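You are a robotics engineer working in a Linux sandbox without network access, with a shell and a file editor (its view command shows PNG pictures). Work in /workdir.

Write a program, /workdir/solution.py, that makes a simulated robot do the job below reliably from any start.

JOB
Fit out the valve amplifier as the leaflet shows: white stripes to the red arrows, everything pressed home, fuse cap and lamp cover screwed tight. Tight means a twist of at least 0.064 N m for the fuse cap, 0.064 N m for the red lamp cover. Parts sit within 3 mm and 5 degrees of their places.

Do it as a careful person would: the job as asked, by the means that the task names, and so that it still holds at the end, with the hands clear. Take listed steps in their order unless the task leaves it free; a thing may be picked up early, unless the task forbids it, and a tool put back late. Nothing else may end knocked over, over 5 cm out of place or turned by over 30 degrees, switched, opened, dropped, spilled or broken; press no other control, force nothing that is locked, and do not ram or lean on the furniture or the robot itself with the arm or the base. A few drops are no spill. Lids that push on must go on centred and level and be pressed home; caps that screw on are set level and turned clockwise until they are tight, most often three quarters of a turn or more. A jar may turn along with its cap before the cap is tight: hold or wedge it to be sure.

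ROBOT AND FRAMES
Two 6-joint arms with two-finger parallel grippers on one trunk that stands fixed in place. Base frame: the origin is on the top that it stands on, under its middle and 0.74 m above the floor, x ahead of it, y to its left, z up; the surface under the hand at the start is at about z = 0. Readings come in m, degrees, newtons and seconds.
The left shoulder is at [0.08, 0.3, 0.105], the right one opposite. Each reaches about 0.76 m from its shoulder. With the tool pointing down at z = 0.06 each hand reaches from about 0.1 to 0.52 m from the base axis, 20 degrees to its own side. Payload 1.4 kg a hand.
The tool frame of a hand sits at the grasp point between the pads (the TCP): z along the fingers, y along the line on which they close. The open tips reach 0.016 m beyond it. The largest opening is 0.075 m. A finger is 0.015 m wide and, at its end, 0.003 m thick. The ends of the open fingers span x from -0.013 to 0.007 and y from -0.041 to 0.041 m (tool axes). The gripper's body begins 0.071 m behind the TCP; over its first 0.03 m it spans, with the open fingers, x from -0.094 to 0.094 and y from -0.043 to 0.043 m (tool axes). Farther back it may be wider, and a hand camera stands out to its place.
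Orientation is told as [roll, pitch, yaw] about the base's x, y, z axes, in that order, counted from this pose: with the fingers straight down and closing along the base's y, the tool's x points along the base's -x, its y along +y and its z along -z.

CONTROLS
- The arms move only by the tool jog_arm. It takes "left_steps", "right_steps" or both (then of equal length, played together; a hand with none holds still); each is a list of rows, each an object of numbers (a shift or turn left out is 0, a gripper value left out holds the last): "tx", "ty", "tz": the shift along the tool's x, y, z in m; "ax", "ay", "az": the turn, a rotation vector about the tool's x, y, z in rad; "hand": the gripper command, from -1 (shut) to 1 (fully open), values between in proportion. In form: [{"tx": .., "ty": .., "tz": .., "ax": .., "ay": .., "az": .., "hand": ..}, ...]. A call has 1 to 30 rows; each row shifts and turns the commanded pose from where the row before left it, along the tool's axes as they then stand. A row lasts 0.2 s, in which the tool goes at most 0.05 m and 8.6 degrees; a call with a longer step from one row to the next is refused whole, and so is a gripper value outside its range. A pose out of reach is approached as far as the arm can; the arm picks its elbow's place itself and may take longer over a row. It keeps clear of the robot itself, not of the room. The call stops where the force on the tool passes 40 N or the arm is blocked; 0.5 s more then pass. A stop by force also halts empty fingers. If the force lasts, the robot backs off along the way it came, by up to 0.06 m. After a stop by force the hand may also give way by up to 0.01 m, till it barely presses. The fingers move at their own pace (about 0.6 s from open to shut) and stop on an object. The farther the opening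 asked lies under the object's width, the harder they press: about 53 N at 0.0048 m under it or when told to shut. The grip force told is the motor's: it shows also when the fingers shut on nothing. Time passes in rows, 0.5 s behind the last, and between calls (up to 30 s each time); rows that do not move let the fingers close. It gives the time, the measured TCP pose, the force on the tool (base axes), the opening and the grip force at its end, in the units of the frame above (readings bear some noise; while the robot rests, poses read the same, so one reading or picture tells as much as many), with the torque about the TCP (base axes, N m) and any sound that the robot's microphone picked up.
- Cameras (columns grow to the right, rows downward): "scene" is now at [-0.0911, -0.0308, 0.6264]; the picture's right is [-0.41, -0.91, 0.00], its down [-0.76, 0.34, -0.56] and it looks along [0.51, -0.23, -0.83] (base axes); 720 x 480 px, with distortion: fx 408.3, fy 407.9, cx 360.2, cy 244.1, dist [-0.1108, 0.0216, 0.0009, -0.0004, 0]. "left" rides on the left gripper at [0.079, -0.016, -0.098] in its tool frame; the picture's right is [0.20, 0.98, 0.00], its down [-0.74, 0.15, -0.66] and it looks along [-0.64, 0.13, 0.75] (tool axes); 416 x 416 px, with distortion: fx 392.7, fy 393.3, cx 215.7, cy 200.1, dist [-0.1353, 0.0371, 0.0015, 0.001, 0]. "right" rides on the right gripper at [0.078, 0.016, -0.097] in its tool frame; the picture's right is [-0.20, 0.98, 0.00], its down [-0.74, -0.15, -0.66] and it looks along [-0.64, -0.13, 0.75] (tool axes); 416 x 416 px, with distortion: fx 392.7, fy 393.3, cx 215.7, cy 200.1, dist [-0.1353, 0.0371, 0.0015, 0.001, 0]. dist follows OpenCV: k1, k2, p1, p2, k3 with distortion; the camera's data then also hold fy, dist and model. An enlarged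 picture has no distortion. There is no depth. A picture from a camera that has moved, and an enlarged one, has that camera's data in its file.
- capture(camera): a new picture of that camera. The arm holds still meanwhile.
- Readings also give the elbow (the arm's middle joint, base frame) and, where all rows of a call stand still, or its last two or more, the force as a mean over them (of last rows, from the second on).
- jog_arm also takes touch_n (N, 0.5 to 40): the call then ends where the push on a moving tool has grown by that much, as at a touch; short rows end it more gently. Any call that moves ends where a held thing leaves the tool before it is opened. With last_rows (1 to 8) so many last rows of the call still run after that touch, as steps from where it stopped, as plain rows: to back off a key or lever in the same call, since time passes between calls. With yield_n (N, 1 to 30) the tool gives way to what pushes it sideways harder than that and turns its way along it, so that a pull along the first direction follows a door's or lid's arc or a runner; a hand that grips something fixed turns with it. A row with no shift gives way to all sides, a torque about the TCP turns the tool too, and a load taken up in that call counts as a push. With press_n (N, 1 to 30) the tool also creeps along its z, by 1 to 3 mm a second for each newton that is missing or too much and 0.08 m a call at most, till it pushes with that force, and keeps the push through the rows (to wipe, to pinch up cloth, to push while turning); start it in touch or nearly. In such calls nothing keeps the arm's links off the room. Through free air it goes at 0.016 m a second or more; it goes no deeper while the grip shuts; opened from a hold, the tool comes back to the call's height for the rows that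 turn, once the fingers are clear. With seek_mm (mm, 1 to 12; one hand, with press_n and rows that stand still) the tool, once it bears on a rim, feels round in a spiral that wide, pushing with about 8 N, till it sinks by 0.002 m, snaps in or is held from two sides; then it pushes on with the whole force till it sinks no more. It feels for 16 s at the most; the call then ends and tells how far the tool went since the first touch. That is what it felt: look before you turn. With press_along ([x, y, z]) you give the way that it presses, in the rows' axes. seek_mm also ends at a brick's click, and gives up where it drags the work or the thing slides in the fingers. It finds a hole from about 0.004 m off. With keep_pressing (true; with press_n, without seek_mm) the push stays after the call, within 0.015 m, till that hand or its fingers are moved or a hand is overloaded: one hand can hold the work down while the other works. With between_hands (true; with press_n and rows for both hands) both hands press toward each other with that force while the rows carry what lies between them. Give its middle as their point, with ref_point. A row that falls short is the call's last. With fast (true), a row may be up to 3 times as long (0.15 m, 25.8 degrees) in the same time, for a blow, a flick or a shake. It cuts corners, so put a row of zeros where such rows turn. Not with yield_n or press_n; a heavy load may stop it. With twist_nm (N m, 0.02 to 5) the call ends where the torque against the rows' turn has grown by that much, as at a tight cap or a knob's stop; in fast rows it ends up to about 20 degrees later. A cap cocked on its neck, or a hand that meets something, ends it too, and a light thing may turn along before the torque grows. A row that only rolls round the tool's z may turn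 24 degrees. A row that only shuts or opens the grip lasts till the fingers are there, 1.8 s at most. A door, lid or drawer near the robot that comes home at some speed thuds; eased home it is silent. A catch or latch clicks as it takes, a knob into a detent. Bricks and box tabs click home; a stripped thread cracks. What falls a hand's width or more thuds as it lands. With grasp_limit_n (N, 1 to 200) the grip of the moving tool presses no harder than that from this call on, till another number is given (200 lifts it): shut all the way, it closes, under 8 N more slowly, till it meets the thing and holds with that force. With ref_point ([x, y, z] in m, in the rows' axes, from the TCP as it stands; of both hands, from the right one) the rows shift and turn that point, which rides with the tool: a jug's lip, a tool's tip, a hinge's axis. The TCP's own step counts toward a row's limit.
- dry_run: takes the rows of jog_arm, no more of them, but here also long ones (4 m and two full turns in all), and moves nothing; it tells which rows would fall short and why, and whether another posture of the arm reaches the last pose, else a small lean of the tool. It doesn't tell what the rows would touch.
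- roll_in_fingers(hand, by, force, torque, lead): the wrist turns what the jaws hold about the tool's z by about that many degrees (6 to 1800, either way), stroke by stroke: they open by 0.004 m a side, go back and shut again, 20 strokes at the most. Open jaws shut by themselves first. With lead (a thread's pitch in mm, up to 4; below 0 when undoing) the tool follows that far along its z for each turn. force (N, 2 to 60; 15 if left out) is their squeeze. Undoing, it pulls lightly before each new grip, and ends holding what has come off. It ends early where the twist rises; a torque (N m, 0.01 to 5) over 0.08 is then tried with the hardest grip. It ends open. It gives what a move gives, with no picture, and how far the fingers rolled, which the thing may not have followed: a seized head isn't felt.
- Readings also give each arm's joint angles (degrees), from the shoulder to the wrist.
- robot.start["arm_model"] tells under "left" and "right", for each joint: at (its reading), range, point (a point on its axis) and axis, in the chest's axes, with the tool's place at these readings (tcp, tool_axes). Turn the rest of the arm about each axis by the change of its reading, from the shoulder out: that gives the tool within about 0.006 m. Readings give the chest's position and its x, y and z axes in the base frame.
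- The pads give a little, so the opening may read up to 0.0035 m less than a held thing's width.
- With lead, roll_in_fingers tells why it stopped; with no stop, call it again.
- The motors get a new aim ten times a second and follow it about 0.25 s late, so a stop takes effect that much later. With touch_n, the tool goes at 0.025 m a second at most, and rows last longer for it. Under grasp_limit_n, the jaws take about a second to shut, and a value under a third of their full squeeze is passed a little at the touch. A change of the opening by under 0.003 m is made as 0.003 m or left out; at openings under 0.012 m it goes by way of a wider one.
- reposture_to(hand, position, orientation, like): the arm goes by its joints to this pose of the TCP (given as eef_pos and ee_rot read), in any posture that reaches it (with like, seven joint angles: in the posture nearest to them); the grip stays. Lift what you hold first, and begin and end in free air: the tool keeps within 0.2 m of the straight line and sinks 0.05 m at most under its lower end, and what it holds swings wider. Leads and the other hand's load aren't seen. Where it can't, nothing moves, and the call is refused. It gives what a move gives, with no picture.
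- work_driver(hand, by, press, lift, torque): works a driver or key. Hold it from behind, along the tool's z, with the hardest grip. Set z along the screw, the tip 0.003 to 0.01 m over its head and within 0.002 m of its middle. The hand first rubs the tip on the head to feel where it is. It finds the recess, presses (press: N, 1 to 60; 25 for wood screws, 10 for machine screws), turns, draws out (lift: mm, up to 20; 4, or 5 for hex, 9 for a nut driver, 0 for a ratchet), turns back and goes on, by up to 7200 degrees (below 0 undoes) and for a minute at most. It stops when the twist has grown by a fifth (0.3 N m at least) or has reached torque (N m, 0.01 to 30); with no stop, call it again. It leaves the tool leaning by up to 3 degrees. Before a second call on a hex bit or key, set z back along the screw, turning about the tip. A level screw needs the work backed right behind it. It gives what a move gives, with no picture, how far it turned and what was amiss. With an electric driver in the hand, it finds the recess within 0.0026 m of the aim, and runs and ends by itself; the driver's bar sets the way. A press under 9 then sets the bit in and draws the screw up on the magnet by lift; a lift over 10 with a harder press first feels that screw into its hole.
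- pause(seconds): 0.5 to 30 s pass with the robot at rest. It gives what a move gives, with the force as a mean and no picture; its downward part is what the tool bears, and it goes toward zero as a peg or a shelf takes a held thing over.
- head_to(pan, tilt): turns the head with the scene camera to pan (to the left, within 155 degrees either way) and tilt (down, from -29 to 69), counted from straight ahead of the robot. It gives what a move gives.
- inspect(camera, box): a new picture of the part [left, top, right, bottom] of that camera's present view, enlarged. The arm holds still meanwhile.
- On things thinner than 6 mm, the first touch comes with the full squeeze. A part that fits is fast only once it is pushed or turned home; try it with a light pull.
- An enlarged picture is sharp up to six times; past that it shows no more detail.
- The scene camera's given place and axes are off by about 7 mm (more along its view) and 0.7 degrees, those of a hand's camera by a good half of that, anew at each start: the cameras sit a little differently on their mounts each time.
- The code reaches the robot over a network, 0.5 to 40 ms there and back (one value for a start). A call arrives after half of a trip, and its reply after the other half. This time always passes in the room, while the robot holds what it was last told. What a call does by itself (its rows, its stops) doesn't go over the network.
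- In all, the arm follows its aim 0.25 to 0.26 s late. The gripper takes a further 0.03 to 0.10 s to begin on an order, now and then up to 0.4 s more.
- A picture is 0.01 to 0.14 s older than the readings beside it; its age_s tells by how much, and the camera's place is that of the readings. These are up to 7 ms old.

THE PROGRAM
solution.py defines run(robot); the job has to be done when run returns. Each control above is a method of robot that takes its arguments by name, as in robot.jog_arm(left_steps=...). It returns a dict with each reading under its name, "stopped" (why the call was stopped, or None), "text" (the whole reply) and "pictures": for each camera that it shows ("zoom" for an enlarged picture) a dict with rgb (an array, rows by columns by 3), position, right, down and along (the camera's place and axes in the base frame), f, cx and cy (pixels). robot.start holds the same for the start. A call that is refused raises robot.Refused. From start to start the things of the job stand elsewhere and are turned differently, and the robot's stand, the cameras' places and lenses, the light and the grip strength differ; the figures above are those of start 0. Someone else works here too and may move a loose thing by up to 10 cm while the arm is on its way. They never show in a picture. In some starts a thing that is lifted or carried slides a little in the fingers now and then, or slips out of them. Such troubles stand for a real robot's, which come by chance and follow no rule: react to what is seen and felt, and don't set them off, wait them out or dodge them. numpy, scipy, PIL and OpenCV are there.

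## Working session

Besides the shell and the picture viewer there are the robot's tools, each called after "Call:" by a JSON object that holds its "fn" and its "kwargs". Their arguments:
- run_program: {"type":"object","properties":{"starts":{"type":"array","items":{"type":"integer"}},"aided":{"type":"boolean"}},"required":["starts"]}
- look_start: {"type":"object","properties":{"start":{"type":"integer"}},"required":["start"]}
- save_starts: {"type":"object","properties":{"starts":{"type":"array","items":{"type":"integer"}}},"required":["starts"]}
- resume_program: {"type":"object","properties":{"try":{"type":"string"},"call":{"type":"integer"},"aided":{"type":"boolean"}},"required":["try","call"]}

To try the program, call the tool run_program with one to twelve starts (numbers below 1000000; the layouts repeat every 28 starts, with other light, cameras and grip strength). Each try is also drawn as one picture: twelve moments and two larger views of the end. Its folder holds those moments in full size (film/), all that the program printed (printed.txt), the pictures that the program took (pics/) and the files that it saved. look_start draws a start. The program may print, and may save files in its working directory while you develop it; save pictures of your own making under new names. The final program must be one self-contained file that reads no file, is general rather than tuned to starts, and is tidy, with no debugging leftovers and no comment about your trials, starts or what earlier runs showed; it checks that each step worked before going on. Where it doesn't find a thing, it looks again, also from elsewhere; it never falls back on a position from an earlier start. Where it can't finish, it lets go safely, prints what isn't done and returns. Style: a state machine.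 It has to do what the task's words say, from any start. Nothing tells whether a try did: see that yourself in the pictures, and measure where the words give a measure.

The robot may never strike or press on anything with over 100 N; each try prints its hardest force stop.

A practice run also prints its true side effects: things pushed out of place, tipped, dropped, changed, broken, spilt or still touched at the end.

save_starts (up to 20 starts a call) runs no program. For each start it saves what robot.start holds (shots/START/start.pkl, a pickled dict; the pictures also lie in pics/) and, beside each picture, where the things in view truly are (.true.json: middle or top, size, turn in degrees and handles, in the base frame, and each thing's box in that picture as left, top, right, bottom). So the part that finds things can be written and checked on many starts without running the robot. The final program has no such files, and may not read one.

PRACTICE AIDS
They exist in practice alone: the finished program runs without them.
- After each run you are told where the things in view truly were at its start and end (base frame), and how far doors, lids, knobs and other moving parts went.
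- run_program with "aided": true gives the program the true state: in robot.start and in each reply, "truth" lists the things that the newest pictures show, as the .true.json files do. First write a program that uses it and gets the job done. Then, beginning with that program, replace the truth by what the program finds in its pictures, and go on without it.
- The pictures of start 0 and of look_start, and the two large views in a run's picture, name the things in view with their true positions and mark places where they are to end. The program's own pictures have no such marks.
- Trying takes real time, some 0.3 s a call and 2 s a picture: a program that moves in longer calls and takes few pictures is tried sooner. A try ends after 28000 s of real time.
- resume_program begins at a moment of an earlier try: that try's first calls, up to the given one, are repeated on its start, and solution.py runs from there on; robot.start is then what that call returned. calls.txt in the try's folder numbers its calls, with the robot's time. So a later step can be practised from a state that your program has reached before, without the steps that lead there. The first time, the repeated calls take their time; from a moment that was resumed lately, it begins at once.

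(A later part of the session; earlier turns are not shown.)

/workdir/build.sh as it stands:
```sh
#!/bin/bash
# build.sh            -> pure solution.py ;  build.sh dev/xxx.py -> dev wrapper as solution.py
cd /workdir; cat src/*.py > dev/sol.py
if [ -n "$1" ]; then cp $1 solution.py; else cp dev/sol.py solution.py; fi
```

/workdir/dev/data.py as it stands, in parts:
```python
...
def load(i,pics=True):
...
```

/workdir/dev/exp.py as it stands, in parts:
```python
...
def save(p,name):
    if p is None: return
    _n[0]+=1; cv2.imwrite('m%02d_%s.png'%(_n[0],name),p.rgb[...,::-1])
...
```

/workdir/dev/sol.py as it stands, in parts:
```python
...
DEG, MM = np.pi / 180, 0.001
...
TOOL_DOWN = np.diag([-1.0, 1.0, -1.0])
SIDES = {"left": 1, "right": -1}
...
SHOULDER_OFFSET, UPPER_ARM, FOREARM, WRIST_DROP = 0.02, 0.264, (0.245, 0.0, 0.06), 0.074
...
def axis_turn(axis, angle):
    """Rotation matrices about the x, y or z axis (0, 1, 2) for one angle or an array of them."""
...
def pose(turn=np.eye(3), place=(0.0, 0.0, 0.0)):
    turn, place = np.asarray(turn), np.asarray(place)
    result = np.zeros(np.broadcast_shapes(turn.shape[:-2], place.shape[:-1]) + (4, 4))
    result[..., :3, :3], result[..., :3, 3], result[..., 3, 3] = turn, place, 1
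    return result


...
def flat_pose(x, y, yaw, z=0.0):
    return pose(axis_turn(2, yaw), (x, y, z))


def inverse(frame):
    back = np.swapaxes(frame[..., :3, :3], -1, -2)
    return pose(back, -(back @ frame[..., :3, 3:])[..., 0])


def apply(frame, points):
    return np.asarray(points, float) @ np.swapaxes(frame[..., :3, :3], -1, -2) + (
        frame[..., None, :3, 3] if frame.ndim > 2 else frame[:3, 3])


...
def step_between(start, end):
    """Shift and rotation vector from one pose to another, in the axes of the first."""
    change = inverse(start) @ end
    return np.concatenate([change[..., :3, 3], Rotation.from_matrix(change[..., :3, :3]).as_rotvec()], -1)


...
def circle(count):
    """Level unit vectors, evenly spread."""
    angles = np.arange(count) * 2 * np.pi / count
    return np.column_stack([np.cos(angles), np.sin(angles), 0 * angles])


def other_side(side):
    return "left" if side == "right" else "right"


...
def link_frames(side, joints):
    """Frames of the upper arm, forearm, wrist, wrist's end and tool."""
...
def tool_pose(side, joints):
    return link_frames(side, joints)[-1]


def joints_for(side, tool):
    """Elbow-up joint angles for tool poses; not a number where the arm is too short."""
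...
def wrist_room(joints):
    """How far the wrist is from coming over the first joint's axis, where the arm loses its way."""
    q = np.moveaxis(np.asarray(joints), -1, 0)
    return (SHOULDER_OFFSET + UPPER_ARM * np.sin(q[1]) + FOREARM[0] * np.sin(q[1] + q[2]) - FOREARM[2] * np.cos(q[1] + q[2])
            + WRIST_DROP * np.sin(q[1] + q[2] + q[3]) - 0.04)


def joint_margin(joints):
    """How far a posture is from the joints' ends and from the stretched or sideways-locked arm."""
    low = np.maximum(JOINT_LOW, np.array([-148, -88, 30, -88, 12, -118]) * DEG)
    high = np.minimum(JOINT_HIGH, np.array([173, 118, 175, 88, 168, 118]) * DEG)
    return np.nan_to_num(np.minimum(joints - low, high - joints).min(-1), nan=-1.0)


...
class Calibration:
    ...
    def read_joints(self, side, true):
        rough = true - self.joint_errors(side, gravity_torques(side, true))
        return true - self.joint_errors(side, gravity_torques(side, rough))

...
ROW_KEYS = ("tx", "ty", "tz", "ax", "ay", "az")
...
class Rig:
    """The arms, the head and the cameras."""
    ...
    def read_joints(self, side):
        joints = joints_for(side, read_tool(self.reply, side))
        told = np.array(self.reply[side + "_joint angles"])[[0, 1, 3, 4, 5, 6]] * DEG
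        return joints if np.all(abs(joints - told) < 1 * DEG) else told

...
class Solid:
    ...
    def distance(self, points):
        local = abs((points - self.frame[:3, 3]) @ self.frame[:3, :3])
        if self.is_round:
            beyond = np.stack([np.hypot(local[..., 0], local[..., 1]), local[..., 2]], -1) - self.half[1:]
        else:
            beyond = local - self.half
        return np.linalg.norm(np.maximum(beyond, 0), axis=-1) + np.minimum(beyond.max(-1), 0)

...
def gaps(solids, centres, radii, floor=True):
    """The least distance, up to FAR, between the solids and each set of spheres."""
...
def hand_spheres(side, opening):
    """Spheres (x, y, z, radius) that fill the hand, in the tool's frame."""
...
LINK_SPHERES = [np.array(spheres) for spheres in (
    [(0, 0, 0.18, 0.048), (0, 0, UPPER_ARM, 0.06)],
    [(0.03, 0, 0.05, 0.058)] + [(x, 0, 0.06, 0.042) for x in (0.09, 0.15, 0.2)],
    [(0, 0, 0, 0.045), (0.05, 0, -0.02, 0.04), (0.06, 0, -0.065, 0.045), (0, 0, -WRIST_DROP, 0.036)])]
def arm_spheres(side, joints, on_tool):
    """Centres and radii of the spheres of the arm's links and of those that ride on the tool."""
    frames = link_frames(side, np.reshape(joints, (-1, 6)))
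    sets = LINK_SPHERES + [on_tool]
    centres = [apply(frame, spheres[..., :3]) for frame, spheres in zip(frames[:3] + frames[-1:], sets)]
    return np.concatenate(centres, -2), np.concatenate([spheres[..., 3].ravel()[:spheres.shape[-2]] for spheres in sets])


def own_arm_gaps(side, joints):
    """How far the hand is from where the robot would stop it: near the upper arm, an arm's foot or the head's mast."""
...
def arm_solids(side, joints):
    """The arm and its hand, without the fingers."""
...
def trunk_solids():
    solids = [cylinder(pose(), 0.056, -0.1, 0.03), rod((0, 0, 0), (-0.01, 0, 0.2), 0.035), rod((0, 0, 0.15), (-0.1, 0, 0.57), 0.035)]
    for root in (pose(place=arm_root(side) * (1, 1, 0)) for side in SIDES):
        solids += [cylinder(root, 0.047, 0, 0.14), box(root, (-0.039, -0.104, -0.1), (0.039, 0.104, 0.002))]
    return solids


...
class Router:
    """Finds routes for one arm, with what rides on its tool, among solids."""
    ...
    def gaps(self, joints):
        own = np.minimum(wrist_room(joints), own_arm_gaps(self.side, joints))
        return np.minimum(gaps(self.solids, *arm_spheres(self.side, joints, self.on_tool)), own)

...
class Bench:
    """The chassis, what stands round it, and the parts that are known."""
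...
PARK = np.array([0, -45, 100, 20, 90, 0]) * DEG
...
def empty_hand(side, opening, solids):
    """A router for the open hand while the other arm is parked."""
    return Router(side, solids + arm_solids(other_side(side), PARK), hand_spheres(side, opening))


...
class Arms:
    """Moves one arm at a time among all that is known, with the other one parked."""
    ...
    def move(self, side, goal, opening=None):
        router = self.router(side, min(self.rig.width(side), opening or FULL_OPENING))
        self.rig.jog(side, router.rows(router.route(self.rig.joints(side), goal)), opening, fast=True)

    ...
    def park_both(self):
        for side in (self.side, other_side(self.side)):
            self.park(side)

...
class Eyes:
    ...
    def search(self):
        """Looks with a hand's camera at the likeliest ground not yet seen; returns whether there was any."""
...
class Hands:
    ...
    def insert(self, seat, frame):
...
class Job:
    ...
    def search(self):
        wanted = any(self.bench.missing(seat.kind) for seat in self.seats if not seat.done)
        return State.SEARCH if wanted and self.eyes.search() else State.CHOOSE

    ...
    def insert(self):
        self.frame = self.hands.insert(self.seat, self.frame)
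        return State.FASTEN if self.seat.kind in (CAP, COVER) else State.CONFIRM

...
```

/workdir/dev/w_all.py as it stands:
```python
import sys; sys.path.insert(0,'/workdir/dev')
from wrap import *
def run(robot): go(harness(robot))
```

View /tmp/a.png

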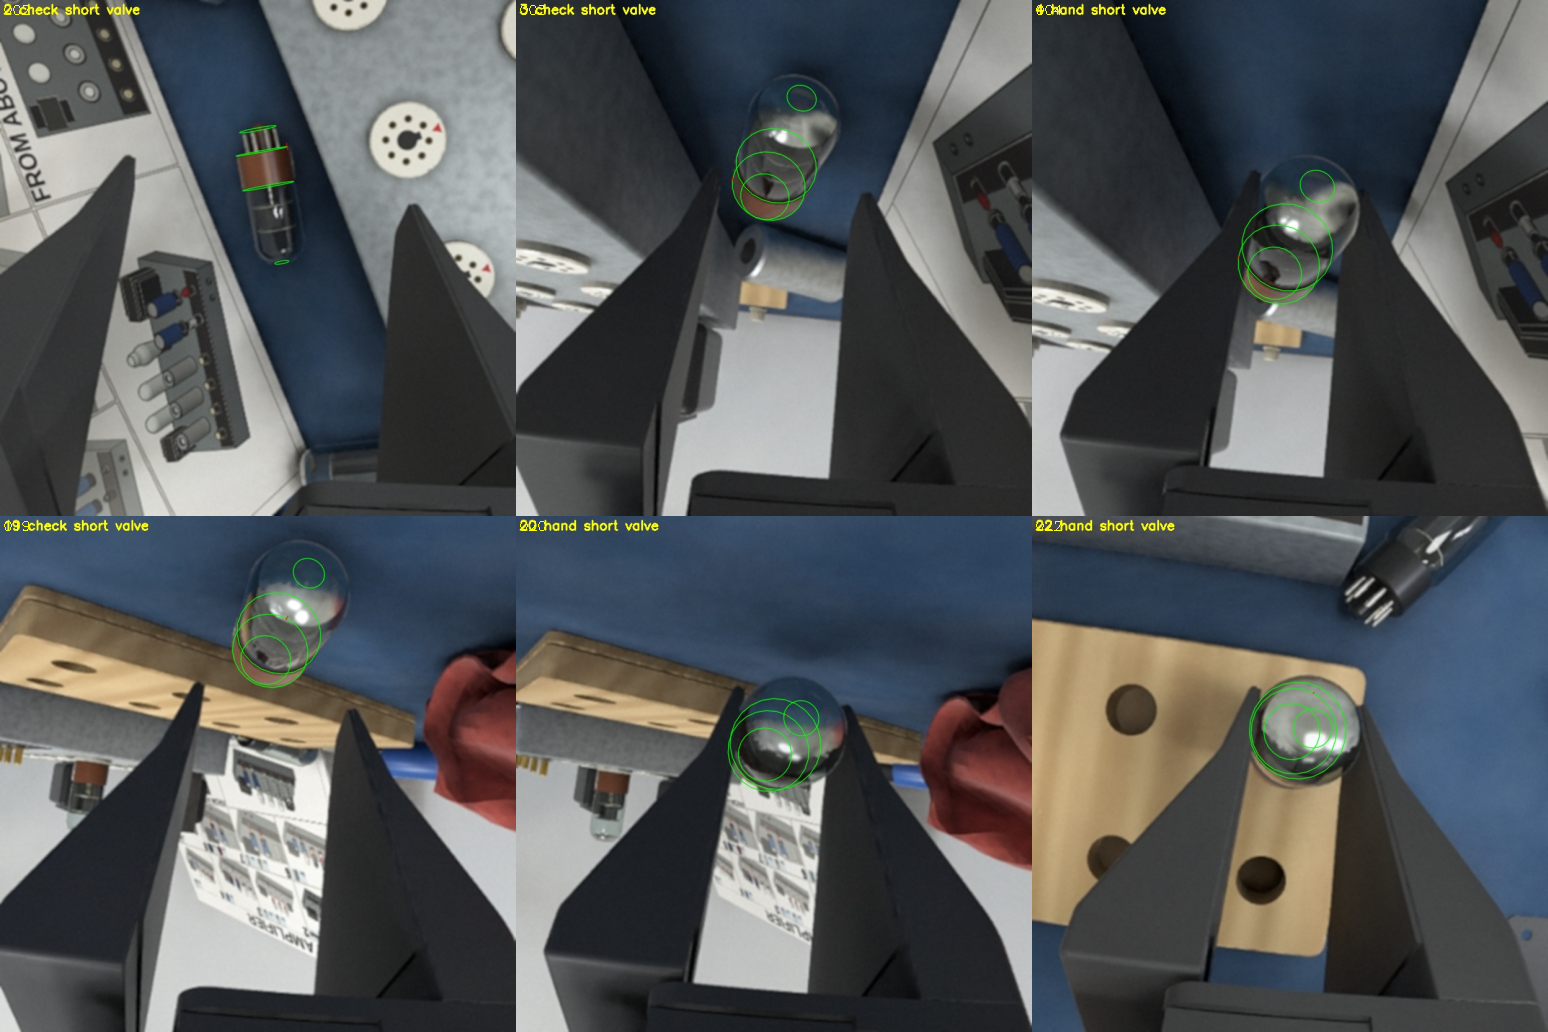

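```bash
cd /workdir && cp -r src bak/src_1130 && cat > dev/w_dry.py <<'EOF'
import sys,time,pickle,os,warnings; sys.path.insert(0,'/workdir/dev'); warnings.simplefilter('ignore')
from sol import *
def run(robot):
    n=int(os.getcwd().split('start')[-1]); side='right' if n%2 else 'left'; oth=other_side(side); rig=Rig(robot); rng=np.random.default_rng(n)
    B=Bench(flat_pose(.345,-.1,0)); arms=Arms(rig,B); B.obstacles=lambda w=(): trunk_solids(); arms.park_both()
    out=[]; t0=time.time(); stations=[[0,0,110,60,90,0],[45,5,110,60,90,0],[70,25,80,65,90,0]]
    for st in stations:
        arms.move(side,np.array(st)*DEG); t1=time.time(); here=rig.commanded[side]; R=Router(side,arm_solids(oth,PARK)+trunk_solids(),hand_spheres(side,.04))
        while time.time()-t1<70:
            N=400; P=rng.uniform((-.05,-.65,.0),(.35,.65,.14),(N,3))
            turn=axis_turn(2,rng.uniform(0,7,N))@axis_turn(1,rng.uniform(0,60,N)*DEG); turn=turn@axis_turn(2,rng.uniform(0,7,N))@TOOL_DOWN
            T=pose(turn,P); q=joints_for(side,T); ok=(joint_margin(q)>3*DEG)&(abs(q[:,0]-st[0]*DEG)<(70 if st[0]==0 else 40)*DEG)&(wrist_room(q)>0)
            T,q=T[ok],q[ok]; g=np.minimum(own_arm_gaps(side,q),gaps(R.solids,*arm_spheres(side,q,R.on_tool),floor=False)-.01)
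            for t,qq in list(zip(T[(g<.03)&(g>-.04)],q[(g<.03)&(g>-.04)]))[:20]:
                qs=np.linspace(joints_for(side,here),qq,5)[1:]; ps=tool_pose(side,qs)
                steps=step_between(np.concatenate([here[None],ps[:-1]]),ps)
                try: r=robot.dry_run(**{side+'_steps':[dict(zip(ROW_KEYS,map(float,s))) for s in steps]})['text']
                except robot.Refused as e: r='REFUSED '+str(e)
                out.append((side,qs,rig.read_joints(oth),r))
    pickle.dump(out,open('dry.pkl','wb')); print(len(out)); print(out[0][3][:400])
EOF
./build.sh dev/w_dry.py
```

```text
(no output)
```

Call:
{"fn": "run_program", "kwargs": {"starts": [0,1,2,3], "aided": true}}

```text
start 0: the program ran to its end; ended at 45 s after 1211 calls; force stops 0; side effects: none; picture: runs/023_start0/film.png
truly, at the start (base frame, m): white fuse middle [0.283, -0.529, 0.024], turned -86.0 degrees; pilot bulb middle [0.181, -0.356, 0.013], turned -17.0 degrees; tall valve middle [0.213, -0.066, 0.015], turned 26.0 degrees; tall valve middle [0.15, 0.044, 0.015], turned -47.0 degrees; rectifier valve middle [0.391, 0.041, 0.063], turned -90.0 degrees; blue capacitor middle [0.541, 0.01, 0.017], turned -58.0 degrees; blue capacitor middle [0.465, -0.098, 0.016], turned -145.0 degrees; short valve middle [0.126, -0.209, 0.014], turned -171.0 degrees; short valve middle [0.487, -0.154, 0.014], turned -94.0 degrees; short valve middle [0.475, -0.213, 0.014], turned 36.0 degrees; valve shield middle [0.474, -0.571, 0.025], turned -74.0 degrees; valve shield middle [0.344, -0.703, 0.018], turned -149.0 degrees; valve shield middle [0.166, -0.663, 0.018], turned 175.0 degrees; fuse cap middle [0.609, -0.657, 0.009], turned 76.0 degrees; cream knob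 middle [0.433, -0.689, 0.009], turned 165.0 degrees; cream knob middle [0.19, -0.559, 0.009], turned -74.0 degrees
truly, at the end (base frame, m): white fuse middle [0.283, -0.529, 0.024], turned -86.0 degrees; pilot bulb middle [0.181, -0.356, 0.013], turned -17.0 degrees; tall valve middle [0.213, -0.066, 0.015], turned 26.0 degrees; tall valve middle [0.15, 0.044, 0.015], turned -47.0 degrees; short valve middle [0.126, -0.209, 0.014], turned -171.0 degrees; valve shield middle [0.474, -0.571, 0.025], turned -74.0 degrees; valve shield middle [0.344, -0.703, 0.018], turned -149.0 degrees; valve shield middle [0.166, -0.663, 0.018], turned 175.0 degrees; fuse cap middle [0.609, -0.657, 0.009], turned 76.0 degrees; cream knob middle [0.433, -0.689, 0.009], turned 165.0 degrees; cream knob middle [0.104, -0.464, 0.009], turned -35.0 degrees; cream knob middle [0.19, -0.559, 0.009], turned -74.0 degrees; cream knob middle [0.392, -0.563, 0.017], turned 74.0 degrees; valve rack middle [0.36, 0.01, 0.011], turned -90.0 degrees; amplifier chassis middle [0.345, -0.28, 0.062], turned -90.0 degrees; red t-shirt middle [0.44, 0.229, 0.028], its own corners (two of the hem, then the upper outer ends) [[0.377, 0.247, 0.002], [0.406, 0.16, 0.002], [0.436, 0.133, 0.001], [0.396, 0.311, 0.001]], the middle of its top edge [0.539, 0.208, 0.002], 20% lying open
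1206
every row is in reach

start 1: the program ran to its end; ended at 19 s after 1445 calls; force stops 0; side effects: none; picture: runs/023_start1/film.png
truly, at the start (base frame, m): white fuse middle [0.268, -0.538, 0.024], turned -90.0 degrees; tall valve middle [0.533, 0.03, 0.015], turned -57.0 degrees; tall valve middle [0.157, 0.087, 0.015], turned -118.0 degrees; rectifier valve middle [0.512, -0.041, 0.018], turned -169.0 degrees; blue capacitor middle [0.347, 0.122, 0.017], turned 86.0 degrees; blue capacitor middle [0.483, -0.178, 0.017], turned -32.0 degrees; short valve middle [0.171, -0.176, 0.014], turned 6.0 degrees; short valve middle [0.122, -0.045, 0.014], turned 176.0 degrees; short valve middle [0.055, -0.114, 0.014], turned -87.0 degrees; valve shield middle [0.58, -0.596, 0.017], turned -179.0 degrees; valve shield middle [0.419, -0.601, 0.026], turned -160.0 degrees; valve shield middle [0.484, -0.266, 0.018], turned 77.0 degrees; fuse cap middle [0.606, -0.634, 0.009], turned 49.0 degrees; red lamp cover middle [0.325, -0.543, 0.016], turned 108.0 degrees; cream knob middle [0.144, -0.321, 0.009], turned 171.0 degrees; cream knob middle [0.329, -0.702, 0.009], turned 132.0 degrees
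truly, at the end (base frame, m): pilot bulb middle [0.111, -0.42, 0.013], turned -164.0 degrees; tall valve middle [0.157, 0.087, 0.015], turned -118.0 degrees; blue capacitor middle [0.347, 0.122, 0.017], turned 86.0 degrees; short valve middle [0.171, -0.176, 0.014], turned 6.0 degrees; short valve middle [0.122, -0.045, 0.014], turned 176.0 degrees; short valve middle [0.055, -0.114, 0.014], turned -87.0 degrees; valve shield middle [0.58, -0.596, 0.017], turned -179.0 degrees; valve shield middle [0.419, -0.601, 0.026], turned -160.0 degrees; red lamp cover middle [0.325, -0.543, 0.016], turned 108.0 degrees; cream knob middle [0.329, -0.702, 0.009], turned 132.0 degrees; cream knob middle [0.129, -0.518, 0.009], turned 10.0 degrees; valve rack middle [0.36, 0.01, 0.011], turned -90.0 degrees; red t-shirt middle [0.44, 0.229, 0.028], its own corners (two of the hem, then the upper outer ends) [[0.377, 0.247, 0.002], [0.406, 0.16, 0.002], [0.436, 0.133, 0.001], [0.396, 0.311, 0.001]], the middle of its top edge [0.539, 0.208, 0.002], 20% lying open; amplifier chassis middle [0.345, -0.28, 0.062], turned -90.0 degrees
1440
every row is in reach

start 2: the program ran to its end; ended at 47 s after 1249 calls; force stops 0; side effects: none; picture: runs/023_start2/film.png
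truly, at the start (base frame, m): white fuse middle [0.268, -0.188, 0.024], turned -90.0 degrees; pilot bulb middle [0.397, -0.225, 0.021], turned 85.0 degrees; tall valve middle [0.161, 0.404, 0.015], turned 171.0 degrees; tall valve middle [0.391, 0.329, 0.058], turned -90.0 degrees; rectifier valve middle [0.204, 0.466, 0.017], turned 93.0 degrees; blue capacitor middle [0.514, 0.323, 0.017], turned -17.0 degrees; blue capacitor middle [0.47, 0.249, 0.017], turned 152.0 degrees; short valve middle [0.206, 0.201, 0.014], turned -166.0 degrees; short valve middle [0.136, 0.022, 0.014], turned 166.0 degrees; short valve middle [0.573, 0.398, 0.014], turned 95.0 degrees; valve shield middle [0.549, -0.231, 0.018], turned -41.0 degrees; valve shield middle [0.472, -0.112, 0.018], turned -27.0 degrees; valve shield middle [0.049, -0.149, 0.018], turned 138.0 degrees; fuse cap middle [0.145, -0.227, 0.009], turned 176.0 degrees; red lamp cover middle [0.281, -0.217, 0.016], turned 15.0 degrees; cream knob middle [0.439, -0.354, 0.009], turned -171.0 degrees
truly, at the end (base frame, m): tall valve middle [0.161, 0.404, 0.015], turned 171.0 degrees; tall valve middle [0.391, 0.329, 0.058], turned -90.0 degrees; rectifier valve middle [0.204, 0.466, 0.017], turned 93.0 degrees; blue capacitor middle [0.514, 0.323, 0.017], turned -17.0 degrees; blue capacitor middle [0.47, 0.249, 0.017], turned 152.0 degrees; short valve middle [0.206, 0.201, 0.014], turned -166.0 degrees; short valve middle [0.136, 0.022, 0.014], turned 166.0 degrees; short valve middle [0.573, 0.398, 0.014], turned 95.0 degrees; valve shield middle [0.549, -0.231, 0.018], turned -41.0 degrees; valve shield middle [0.049, -0.149, 0.018], turned 138.0 degrees; fuse cap middle [0.145, -0.227, 0.009], turned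 176.0 degrees; red lamp cover middle [0.281, -0.217, 0.016], turned 15.0 degrees; cream knob middle [0.439, -0.354, 0.009], turned -171.0 degrees; cream knob middle [0.176, -0.145, 0.009], turned 11.0 degrees; cream knob middle [0.202, -0.352, 0.009], turned -69.0 degrees; cream knob middle [0.316, -0.386, 0.009], turned -12.0 degrees
1244
every row is in reach

start 3: the program ran to its end; ended at 59 s after 1095 calls; force stops 0; side effects: none; picture: runs/023_start3/film.png
truly, at the start (base frame, m): white fuse middle [0.26, -0.547, 0.024], turned -90.0 degrees; tall valve middle [0.106, 0.072, 0.015], turned -155.0 degrees; tall valve middle [0.482, -0.093, 0.018], turned -125.0 degrees; rectifier valve middle [0.099, -0.116, 0.017], turned -66.0 degrees; blue capacitor middle [0.467, -0.244, 0.016], turned 149.0 degrees; blue capacitor middle [0.293, 0.099, 0.017], turned -101.0 degrees; short valve middle [0.204, -0.108, 0.014], turned -11.0 degrees; short valve middle [0.191, -0.36, 0.014], turned -99.0 degrees; short valve middle [0.611, 0.027, 0.014], turned 152.0 degrees; valve shield middle [0.466, -0.567, 0.026], turned -160.0 degrees; valve shield middle [0.608, -0.597, 0.018], turned -132.0 degrees; valve shield middle [0.06, -0.503, 0.018], turned 128.0 degrees; fuse cap middle [0.211, -0.724, 0.009], turned 178.0 degrees; cream knob middle [0.525, -0.541, 0.009], turned -136.0 degrees; cream knob middle [0.442, -0.614, 0.017], turned 119.0 degrees; cream knob middle [0.4, -0.648, 0.017], turned -3.0 degrees
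truly, at the end (base frame, m): pilot bulb middle [0.325, -0.724, 0.013], turned -69.0 degrees; tall valve middle [0.106, 0.072, 0.015], turned -155.0 degrees; rectifier valve middle [0.099, -0.116, 0.017], turned -66.0 degrees; blue capacitor middle [0.293, 0.099, 0.017], turned -101.0 degrees; short valve middle [0.204, -0.108, 0.014], turned -11.0 degrees; valve shield middle [0.466, -0.567, 0.026], turned -160.0 degrees; valve shield middle [0.608, -0.597, 0.018], turned -132.0 degrees; valve shield middle [0.06, -0.503, 0.018], turned 128.0 degrees; fuse cap middle [0.211, -0.724, 0.009], turned 178.0 degrees; red lamp cover middle [0.153, -0.486, 0.009], turned 43.0 degrees; cream knob middle [0.442, -0.614, 0.017], turned 119.0 degrees; cream knob middle [0.114, -0.375, 0.009], turned -25.0 degrees; cream knob middle [0.4, -0.648, 0.017], turned -3.0 degrees; valve rack middle [0.36, 0.01, 0.011], turned -90.0 degrees; red t-shirt middle [0.44, 0.229, 0.028], its own corners (two of the hem, then the upper outer ends) [[0.377, 0.247, 0.002], [0.406, 0.16, 0.002], [0.436, 0.133, 0.001], [0.396, 0.311, 0.001]], the middle of its top edge [0.539, 0.208, 0.002], 20% lying open; amplifier chassis middle [0.345, -0.28, 0.062], turned -90.0 degrees
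1090
right hand would fall short: row 4 (row 4: the arm would meet the robot's body; short by 0.011 m and 8.0 degrees; no clear posture reaches the last pose from here; it does with the tool turned by [0.0, 14.0, 4.0] degrees about the base axes)
```

```bash
cd /workdir && ./build.sh dev/w_all.py && cat > /tmp/w/d1.py <<'EOF'
import sys,pickle,re,collections; sys.path.insert(0,'/workdir/dev')
from sol import *
D=[x for n in range(4) for x in pickle.load(open(f'/workdir/runs/023_start{n}/dry.pkl','rb'))]
c=collections.Counter()
for side,qs,oq,t in D:
    k=re.sub(r'[-\d.]+','#',t); k=re.sub(r'; (no clear|another|it does).*','',k); c[k[:200]]+=1
for k,v in c.most_common(20): print(v,k)
print([t for *_,t in D if 'other arm' in t][:3])
EOF
python /tmp/w/d1.py
```

```text
3544 every row is in reach
525 left hand would fall short: row # (row #: the arm would meet the robot's body; short by # m and # degrees
502 right hand would fall short: row # (row #: the arm would meet the robot's body; short by # m and # degrees
137 left hand would fall short: row #, # (row #: the arm would meet the robot's body; short by # m and # degrees
133 right hand would fall short: row #, # (row #: the arm would meet the robot's body; short by # m and # degrees
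43 right hand would fall short: row # (row #: the arm would meet the other arm; short by # m and # degrees
41 left hand would fall short: row # (row #: the arm would meet the other arm; short by # m and # degrees
25 right hand would fall short: row #, #, # (row #: the arm would meet the robot's body; short by # m and # degrees
18 left hand would fall short: row #, #, # (row #: the arm would meet the robot's body; short by # m and # degrees
7 right hand would fall short: row #, # (row #: the arm would meet the other arm; short by # m and # degrees
5 left hand would fall short: row #, # (row #: the arm would meet the other arm; short by # m and # degrees
['left hand would fall short: row 4 (row 4: the arm would meet the other arm; short by 0.042 m and 12.0 degrees; no clear posture reaches the last pose from here; it does with the tool turned by [-23.0, 19.0, -4.0] degrees about the base axes)', 'left hand would fall short: row 4 (row 4: the arm would meet the other arm; short by 0.004 m and 1.0 degrees; no clear posture reaches the last pose from here; it does with the tool turned by [-13.0, -8.0, 0.0] degrees about the base axes)', 'left hand would fall short: row 4 (row 4: the arm would meet the other arm; short by 0.034 m and 6.0 degrees; no clear posture reaches the last pose from here; it does with the tool turned by [-21.0, 9.0, -19.0] degrees about the base axes)']
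```

```bash
cd /workdir && cat > /tmp/w/d2.py <<'EOF'
import sys,pickle,re,collections; sys.path.insert(0,'/workdir/dev')
from sol import *
import matplotlib; matplotlib.use('Agg'); import matplotlib.pyplot as plt
EOF
python /tmp/w/d2.py 2>&1 | tail -1; cat > /tmp/w/d2.py <<'EOF'
import sys,pickle,re,collections; sys.path.insert(0,'/workdir/dev')
from sol import *
from scipy.optimize import minimize
np.set_printoptions(precision=3,suppress=True,linewidth=200)
D=[x for n in range(4) for x in pickle.load(open(f'/workdir/runs/023_start{n}/dry.pkl','rb'))]
D=[d for d in D if not re.search(r'row \d, \d',d[3]) or ', 4' in d[3]]
Q=np.array([d[1][-1] for d in D]); S=np.array([SIDES[d[0]] for d in D]); lab=np.array([0 if 'every' in d[3] else 1 if 'body' in d[3] else 2 for d in D])
short=np.array([float((re.findall(r'short by ([\d.]+) m',d[3]) or [0])[0]) for d in D])
F=link_frames('left',Q); T=F[-1]   # mirrored to the left arm
g0=own_arm_gaps('left',Q)
if __name__=='__main__':
  print('old model: refused with gap>0',np.sum((lab==1)&(g0>0)),'>5mm',np.sum((lab==1)&(g0>.005)),'allowed with gap<0',np.sum((lab==0)&(g0<0)),'of',np.bincount(lab))
  im=np.full((1000,1500,3),255,np.uint8)
  for k,pt in enumerate([(0,0,0),(0,0,-.04),(0,0,-.08)]):
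    P=apply(T,[pt])[:,0]
    for p,l,s in zip(P,lab,S): cv2.circle(im,(int(k*500+100+p[0]*900),int(620-p[1]*900)),2,[(0,180,0),(0,0,255),(255,0,0)][l],-1)
    for c in ((.06,.3),(0,0),(.06,-.3)): cv2.circle(im,(int(k*500+100+c[0]*900),int(620-c[1]*900)),126,(0,0,0),1)
  cv2.imwrite('/tmp/a.png',im)
EOF
rm -f /tmp/a.png; python /tmp/w/d2.py
```

```text
ModuleNotFoundError: No module named 'matplotlib'
old model: refused with gap>0 372 >5mm 286 allowed with gap<0 1210 of [3544 1340   96]
```

View /tmp/a.png

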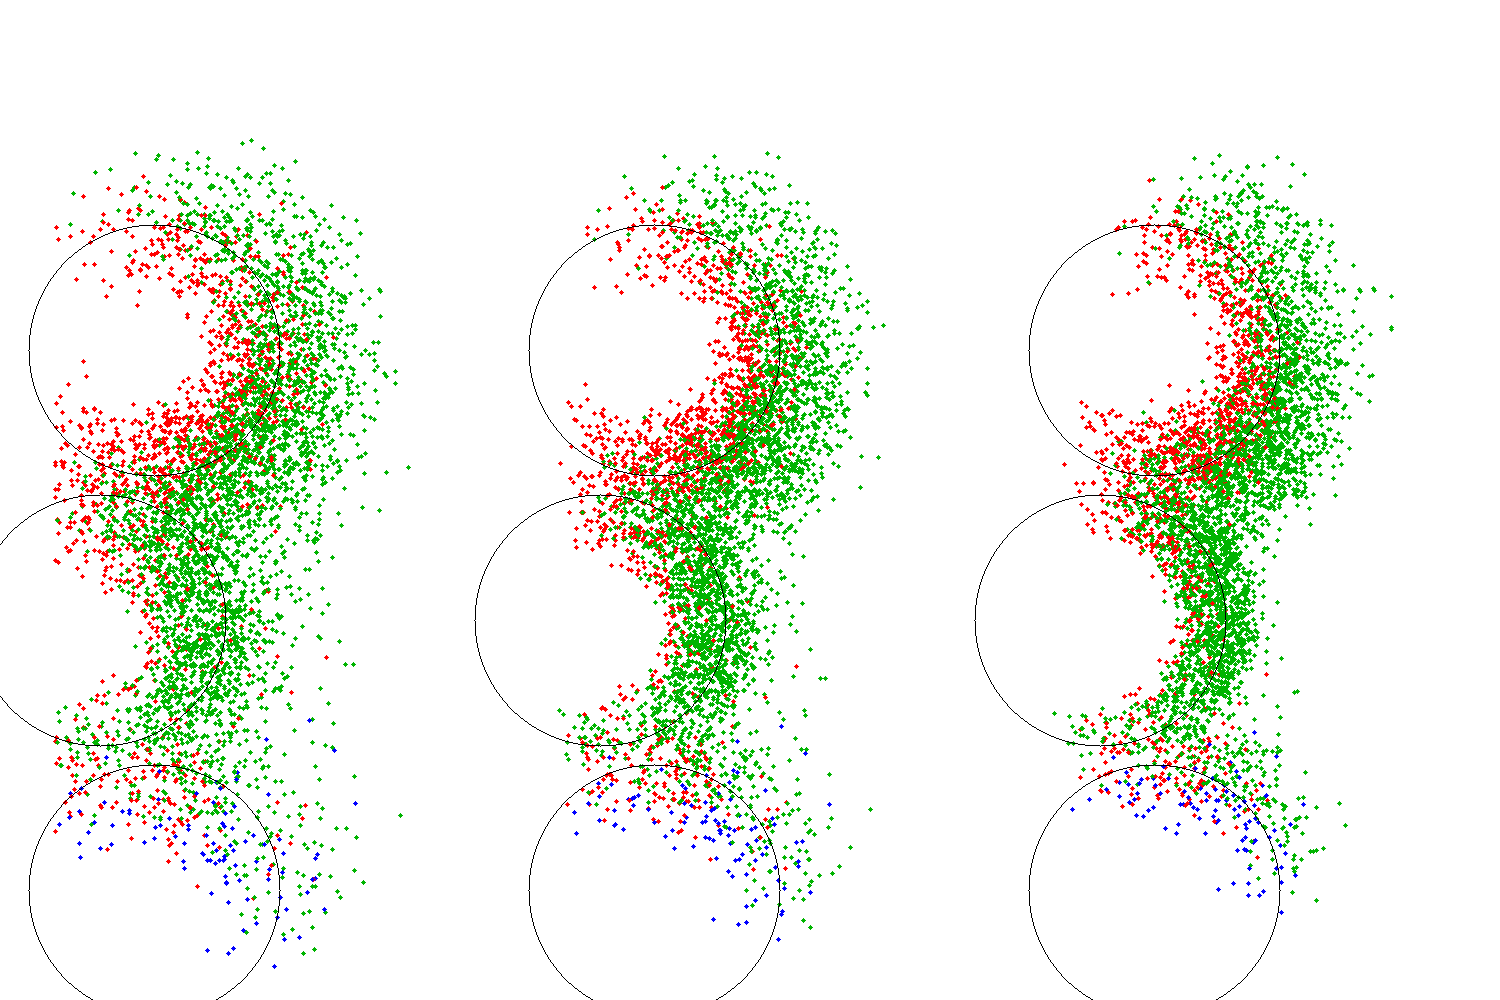

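```bash
cd /workdir && cat > /tmp/w/d3.py <<'EOF'
exec(open('/tmp/w/d2.py').read().split("if __name__")[0])
from scipy.optimize import least_squares
def seg(P,a,b):
    d=b-a; t=np.clip(np.sum((P-a)*d,-1)/np.sum(d*d,-1),0,1); return np.linalg.norm(P-a-t[...,None]*d,axis=-1)
use=lab<2
Tu,up=T[use],F[0][use]; y=np.where(lab[use]==0,1,-1)
def model(x,K,full=False,k=600):
    H=x[:4*K].reshape(K,4); b=x[4*K:]
    P=np.concatenate([apply(Tu,H[:,:3]),apply(Tu,H[:,:3]*(1,-1,1))],1); r=np.tile(H[:,3],2)
    d=[seg(P,np.array([.06+b[0],s*.3,b[1]]),np.array([.06+b[0],s*.3,b[2]]))-r-.05 for s in(1,-1)]
    d.append(seg(P,np.array([b[3],0,b[4]]),np.array([b[5],0,.6]))-r-b[6])
    d.append(seg(P,(up[:,:3,3]+b[8]*up[:,:3,2])[:,None],(up[:,:3,3]+UPPER_ARM*up[:,:3,2])[:,None])-r-b[7])
    d=np.stack(d,1)
    if full: return d
    d=d.reshape(len(d),-1); m=d.min(1); return m-np.log(np.exp(-k*(d-m[:,None])).sum(1))/k
rng=np.random.default_rng(int(sys.argv[1]))
for K in map(int,sys.argv[2:]):
    H=np.c_[rng.uniform(-.08,.08,K),rng.uniform(0,.03,K),rng.uniform(-.15,-.02,K),np.full(K,.04)]; x=np.r_[H.ravel(),0,0,.12,0,0,-.08,.04,.04,.0]
    for w in (.006,.002,.001):
        r=least_squares(lambda x:np.r_[np.sqrt(np.logaddexp(0,-y*model(x,K)/w)+1e-9)],x,x_scale=.01,max_nfev=25,loss='soft_l1'); x=r.x
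    m=model(x,K,k=1e4); print('K',K,'errors',np.sum(m*y<0),'big',np.sum(m*y<-.004)); print(x[:4*K].reshape(K,4),x[4*K:]); d=model(x,K,True)
    print(np.bincount(d.reshape(len(d),-1).argmin(1)[y<0],minlength=8*K).reshape(4,2,K).sum(1),flush=True); np.save('/tmp/w/x%s_%d.npy'%(sys.argv[1],K),x)
EOF
export OMP_NUM_THREADS=1 OPENBLAS_NUM_THREADS=1; (timeout 280 python /tmp/w/d3.py 0 3 5 > /tmp/w/o0 &  timeout 280 python /tmp/w/d3.py 1 4 6 > /tmp/w/o1; wait); cat /tmp/w/o0 /tmp/w/o1
```

```text
K 3 errors 391 big 214
[[ 0.063 -0.    -0.12   0.102]
 [-0.009  0.033 -0.022  0.103]
 [-0.068  0.037 -0.08   0.11 ]] [-0.054  0.002 -0.     0.046 -0.075 -0.23  -0.028 -0.025  0.018]
[[ 37 469 116]
 [  6 114  26]
 [ 16 106 103]
 [ 91  98 158]]
K 5 errors 358 big 191
[[ 0.043  0.    -0.136  0.107]
 [ 0.084 -0.011 -0.118  0.092]
 [-0.074  0.043 -0.072  0.111]
 [-0.006 -0.036 -0.01   0.102]
 [-0.007  0.043 -0.064  0.108]] [-0.06  -0.057 -0.014  0.099 -0.192 -0.244 -0.035 -0.036  0.01 ]
[[  0  28 109 366  31]
 [  0   6  26 112   1]
 [  0  17 105  97   6]
 [ 14  75 147  49 151]]
K 4 errors 383 big 218
[[-0.01   0.026 -0.029  0.117]
 [ 0.139  0.009 -0.154  0.041]
 [-0.071  0.041 -0.074  0.111]
 [ 0.058  0.    -0.115  0.111]] [-0.058 -0.007 -0.007  0.037 -0.054 -0.252 -0.03  -0.035  0.007]
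[[425  13 109  20]
 [115   1  25   5]
 [113   2  94  15]
 [157   3 157  86]]
K 6 errors 373 big 204
[[-0.035  0.013 -0.028  0.047]
 [ 0.087  0.014 -0.113  0.088]
 [-0.07   0.05  -0.069  0.104]
 [ 0.026  0.    -0.132  0.115]
 [-0.108  0.04  -0.069  0.08 ]
 [-0.009  0.027 -0.029  0.117]] [-0.059 -0.009 -0.009  0.044 -0.064 -0.248 -0.034 -0.038 -0.   ]
[[  0  32  99   0  13 412]
 [  0   6  20   0   4 115]
 [  0  17  64   0  31 111]
 [  0  69 144  21   7 175]]
```

```bash
cd /workdir && cat > /tmp/w/d4.py <<'EOF'
exec(open('/tmp/w/d2.py').read().split("if __name__")[0])
print(collections.Counter(re.sub(r'[-\d.]+','#',d[3].split('degrees',1)[1])[:90] for d in D if 'degrees' in d[3]).most_common(6))
im=np.full((1100,1600,3),255,np.uint8)
for k,pt in enumerate([(0.078,-.016,-.098),(-.075,.04,-.075),(0,0,0),(-.044,0,-.166)]):
    P=apply(T,[pt])[:,0]
    for L in (1,2,0):
      for p in P[lab==L]: cv2.circle(im,(int(k*400+100+p[0]*1000),int(640-p[1]*1000)),1+(L==0),[(0,160,0),(0,0,255),(255,0,0)][L],-1)
    for c in ((.06,.3),(0,0),(.06,-.3)): cv2.circle(im,(int(k*400+100+c[0]*1000),int(640-c[1]*1000)),50,(0,0,0),1)
cv2.imwrite('/tmp/a.png',im)
EOF
rm -f /tmp/a.png; python /tmp/w/d4.py
```

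```text
[('; no clear posture reaches the last pose from here; it does with the tool turned by [#, #,', 785), ('; no clear posture reaches the last pose from here)', 570), ('; another posture of the arm reaches the last pose)', 81)]
```

View /tmp/a.png

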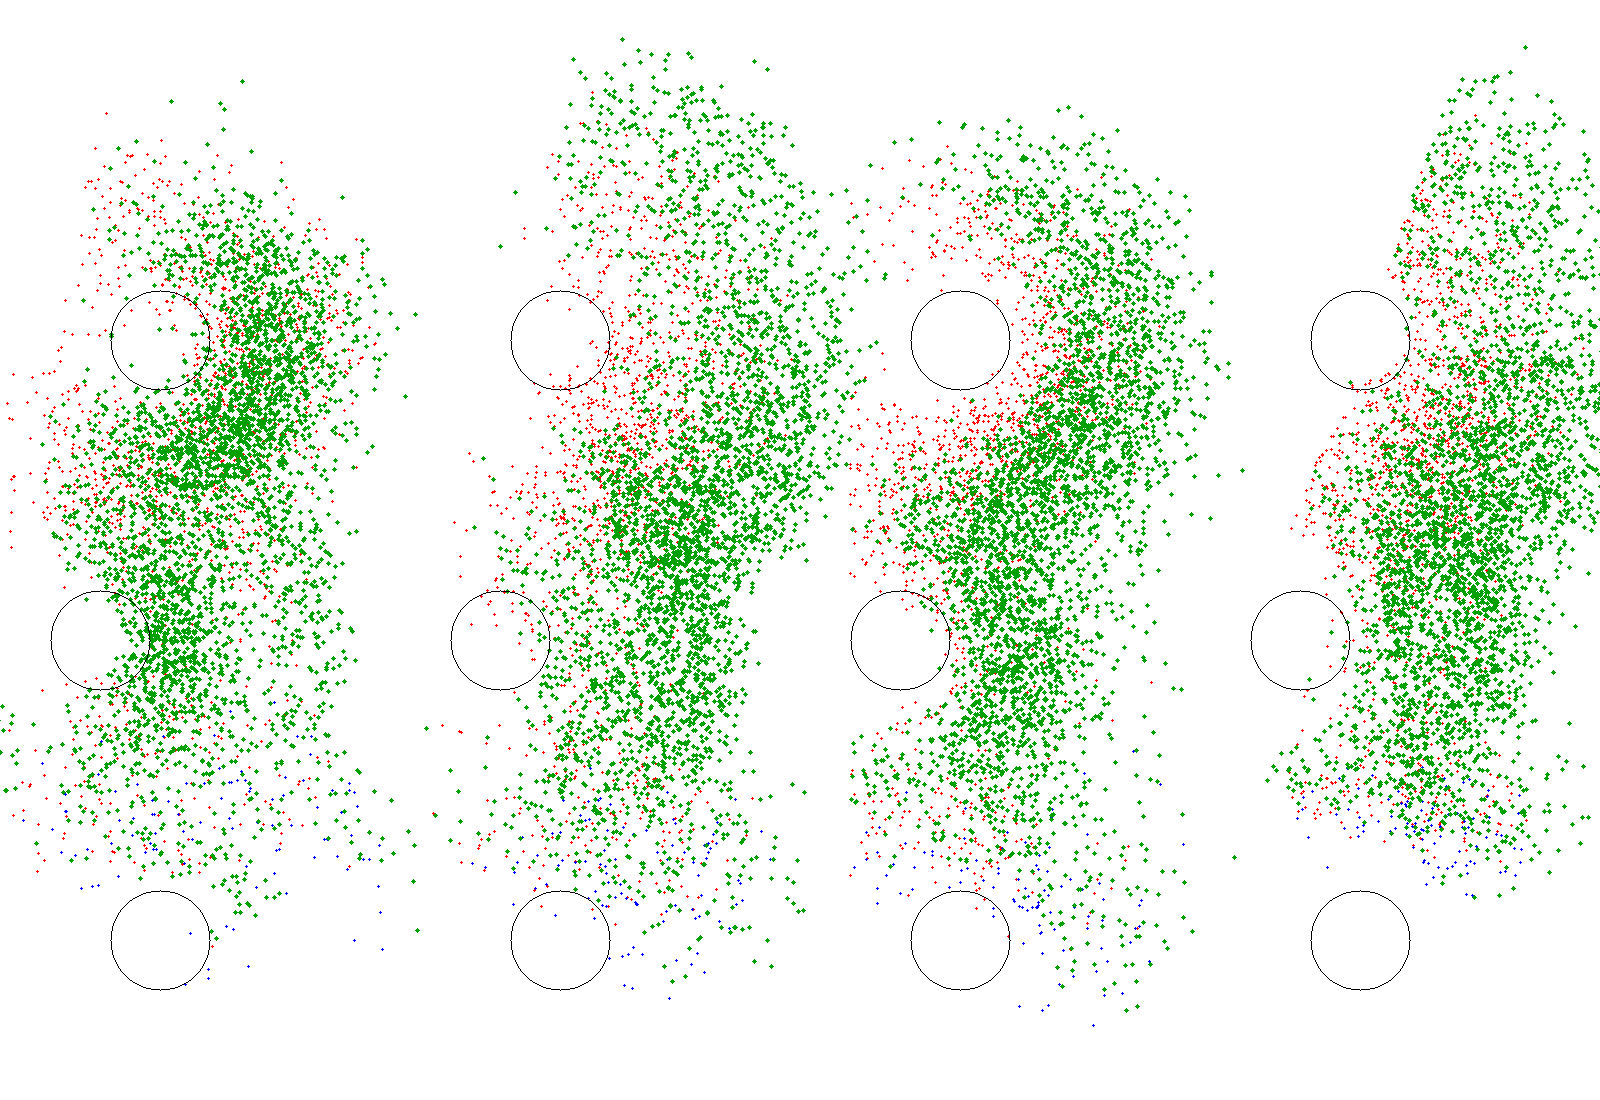

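```bash
cd /workdir && cat > /tmp/w/d5.py <<'EOF'
exec(open('/tmp/w/d2.py').read().split("if __name__")[0])
import sol; sol.FAR=.2
clean=np.array(['another posture' not in d[3] for d in D])
H=hand_spheres('left',.075); groups={'fing':H[H[:,2]>-.06],'palm':H[(H[:,2]<-.06)&(H[:,0]<0)],'cam':H[(H[:,2]<-.06)&(H[:,0]>=0)]}
TS=trunk_solids(); names=['mast0','mast1','mast2','own','plate','oth','oplate']
feat={}
for g,h in groups.items():
    P=apply(T,h[:,:3])
    for n,s in zip(names,TS): feat[g+'-'+n]=(s.distance(P)-h[:,3]).min(1)
    L=apply(inverse(F[0])@T,h[:,:3]); L[...,2]-=np.clip(L[...,2],0,UPPER_ARM); feat[g+'-upper']=(np.linalg.norm(L,axis=-1)-h[:,3]).min(1)
for k,(fr,sp) in enumerate(zip(F[:3],LINK_SPHERES)):
    P=apply(fr,sp[:,:3])
    for n,s in zip(names,TS): feat['link%d-'%k+n]=(s.distance(P)-sp[:,3]).min(1)
left=clean&(lab<2)
for it in range(10):
    best=None
    for k,v in feat.items():
        o=np.argsort(v[left]); sc=np.cumsum(np.where(lab[left][o]==1,1,-2)); i=np.argmax(sc)
        if best is None or sc[i]>best[0]: best=(sc[i],k,v[left][o][i])
    _,k,t=best; hit=left&(feat[k]<=t); print(k,'%.3f'%t,np.bincount(lab[hit],minlength=2)); left&=~hit
print('left',np.bincount(lab[left]))
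EOF
python /tmp/w/d5.py
```

```text
fing-own 0.015 [ 44 562]
fing-mast0 0.002 [12 73]
cam-upper 0.036 [13 75]
fing-oplate 0.028 [22 89]
fing-plate 0.007 [ 7 57]
palm-upper 0.054 [ 1 32]
fing-mast1 -0.019 [ 4 25]
fing-oth 0.005 [1 9]
palm-mast0 0.019 [ 2 11]
cam-own -0.016 [0 4]
left [3438  324]
```

```bash
cd /workdir && cat > /tmp/w/d6.py <<'EOF'
exec(open('/tmp/w/d2.py').read().split("if __name__")[0])
clean=np.array(['another posture' not in d[3] for d in D])
P=apply(T,[(0,0,-.04)])[:,0]
use=(lab<2)&clean&(P[:,1]>.15)
# which single tool point / vertical axis separates best?
y=lab[use]==1; res=[]
for x in np.arange(-.1,.081,.02):
  for yy in (0,.03,.06,.09):
    for z in np.arange(-.2,.03,.02):
      p=apply(T[use],[(x,yy,z),(x,-yy,z)])
      for cx in (.0,.03,.06,.08):
        for hy in (0,.04,.08):
          for top in (.03,.1,.3):
            d=np.sqrt((p[...,0]-cx)**2+np.maximum(abs(p[...,1]-.3)-hy,0)**2+np.maximum(p[...,2]-top,0)**2).min(1); o=np.argsort(d); sc=np.cumsum(np.where(y[o],1,-1)); i=sc.argmax(); res.append((y.sum()-sc[i],x,yy,z,cx,hy,top,d[o][i]))
res.sort(); print(y.sum(),len(y)); print(np.array(res[:12]))
# look at the refusals far from everything
g=np.linalg.norm(P[:,:2]-(.06,.3),axis=1); o=np.flatnonzero(use&(lab==1)); o=o[np.argsort(-g[o])][:14]
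for i in o: print(np.round(Q[i]/DEG),T[i,:3,3],T[i,:3,2],T[i,:3,0],D[i][3][28:110])
EOF
python /tmp/w/d6.py
```

```text
875 2482
[[265.     -0.04    0.     -0.06    0.      0.      0.03    0.202]
 [275.     -0.02    0.     -0.06    0.      0.      0.03    0.198]
 [277.     -0.04    0.     -0.06    0.      0.      0.1     0.191]
 [277.     -0.04    0.     -0.04    0.      0.      0.03    0.192]
 [279.     -0.04    0.     -0.06    0.03    0.      0.03    0.181]
 [279.     -0.02    0.     -0.06    0.03    0.      0.03    0.174]
 [282.     -0.02    0.03   -0.06    0.      0.      0.03    0.18 ]
 [284.     -0.04    0.     -0.06    0.03    0.      0.1     0.164]
 [284.     -0.04    0.     -0.06    0.06    0.04    0.1     0.12 ]
 [285.     -0.04    0.     -0.04    0.      0.      0.1     0.185]
 [287.     -0.04    0.     -0.04    0.03    0.      0.03    0.173]
 [289.     -0.02    0.03   -0.04    0.      0.      0.03    0.168]]
[ 74.  -7. 147.  35. 147.  11.] [0.234 0.177 0.043] [ 0.818  0.175 -0.548] [-0.368  0.891 -0.265]  row 4 (row 4: the arm would meet the robot's body; short by 0.004 m and 4.0 degre
[ 26. -43. 168.  10.  81.  21.] [0.234 0.167 0.014] [ 0.559 -0.457 -0.692] [-0.78  -0.007 -0.626] row 4 (row 4: the arm would meet the robot's body; short by 0.017 m and 4.0 degree
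[-29. -38. 161.  17. 113. -10.] [0.201 0.463 0.028] [ 0.318  0.627 -0.711] [-0.782 -0.25  -0.57 ]  row 4 (row 4: the arm would meet the robot's body; short by 0.017 m and 4.0 degre
[ -2. -26. 165.   9. 135. -14.] [0.229 0.43  0.019] [ 0.353  0.719 -0.599] [-0.919  0.146 -0.366]  row 4 (row 4: the arm would meet the robot's body; short by 0.006 m and 2.0 degre
[ 37. -43. 144.  41.  60. -21.] [0.175 0.125 0.106] [ 0.114 -0.719 -0.686] [-0.323  0.626 -0.71 ]  row 4 (row 4: the arm would meet the robot's body; short by 0.004 m and 1.0 degre
[ 48. -51. 155.  30.  79.  -9.] [0.181 0.127 0.076] [ 0.332 -0.657 -0.676] [-0.324  0.594 -0.736] row 4 (row 4: the arm would meet the robot's body; short by 0.05 m and 17.0 degree
[ -7. -58. 153.  33. 107. -12.] [0.252 0.381 0.106] [ 0.714  0.38  -0.588] [-0.67   0.127 -0.732]  row 4 (row 4: the arm would meet the robot's body; short by 0.021 m and 10.0 degr
[-54. -40. 161.  40.  85. 106.] [0.212 0.414 0.013] [ 0.262  0.217 -0.941] [ 0.912 -0.375  0.167] row 4 (row 4: the arm would meet the robot's body; short by 0.013 m and 10.0 degre
[ 31. -39. 154.  33.  56.   4.] [0.164 0.128 0.061] [ 0.098 -0.705 -0.703] [-0.772  0.392 -0.501] row 4 (row 4: the arm would meet the robot's body; short by 0.008 m and 2.0 degree
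[ 35. -50. 170.  14. 105.   8.] [0.247 0.217 0.012] [ 0.724 -0.181 -0.665] [-0.616  0.263 -0.742]  row 4 (row 4: the arm would meet the robot's body; short by 0.046 m and 9.0 degre
[-56.  -4. 148.  58. 133. -72.] [0.009 0.48  0.054] [-0.711  0.157 -0.686] [-0.605  0.36   0.71 ] row 4 (row 4: the arm would meet the robot's body; short by 0.032 m and 8.0 degree
[-59. -24. 153.  46.  81.  94.] [0.204 0.405 0.01 ] [ 0.176 -0.002 -0.984] [ 0.872 -0.465  0.157]  row 4 (row 4: the arm would meet the robot's body; short by 0.007 m and 6.0 degre
[-68.  24. 133.  71. 115. -81.] [0.003 0.451 0.012] [-0.647 -0.466 -0.604] [-0.751  0.528  0.398] row 4 (row 4: the arm would meet the robot's body; short by 0.034 m and 10.0 degre
[ 56. -40. 143.  46.  98. -11.] [0.192 0.161 0.087] [ 0.403 -0.353 -0.845] [-0.315  0.813 -0.49 ] row 4 (row 4: the arm would meet the robot's body; short by 0.011 m and 1.0 degree
```

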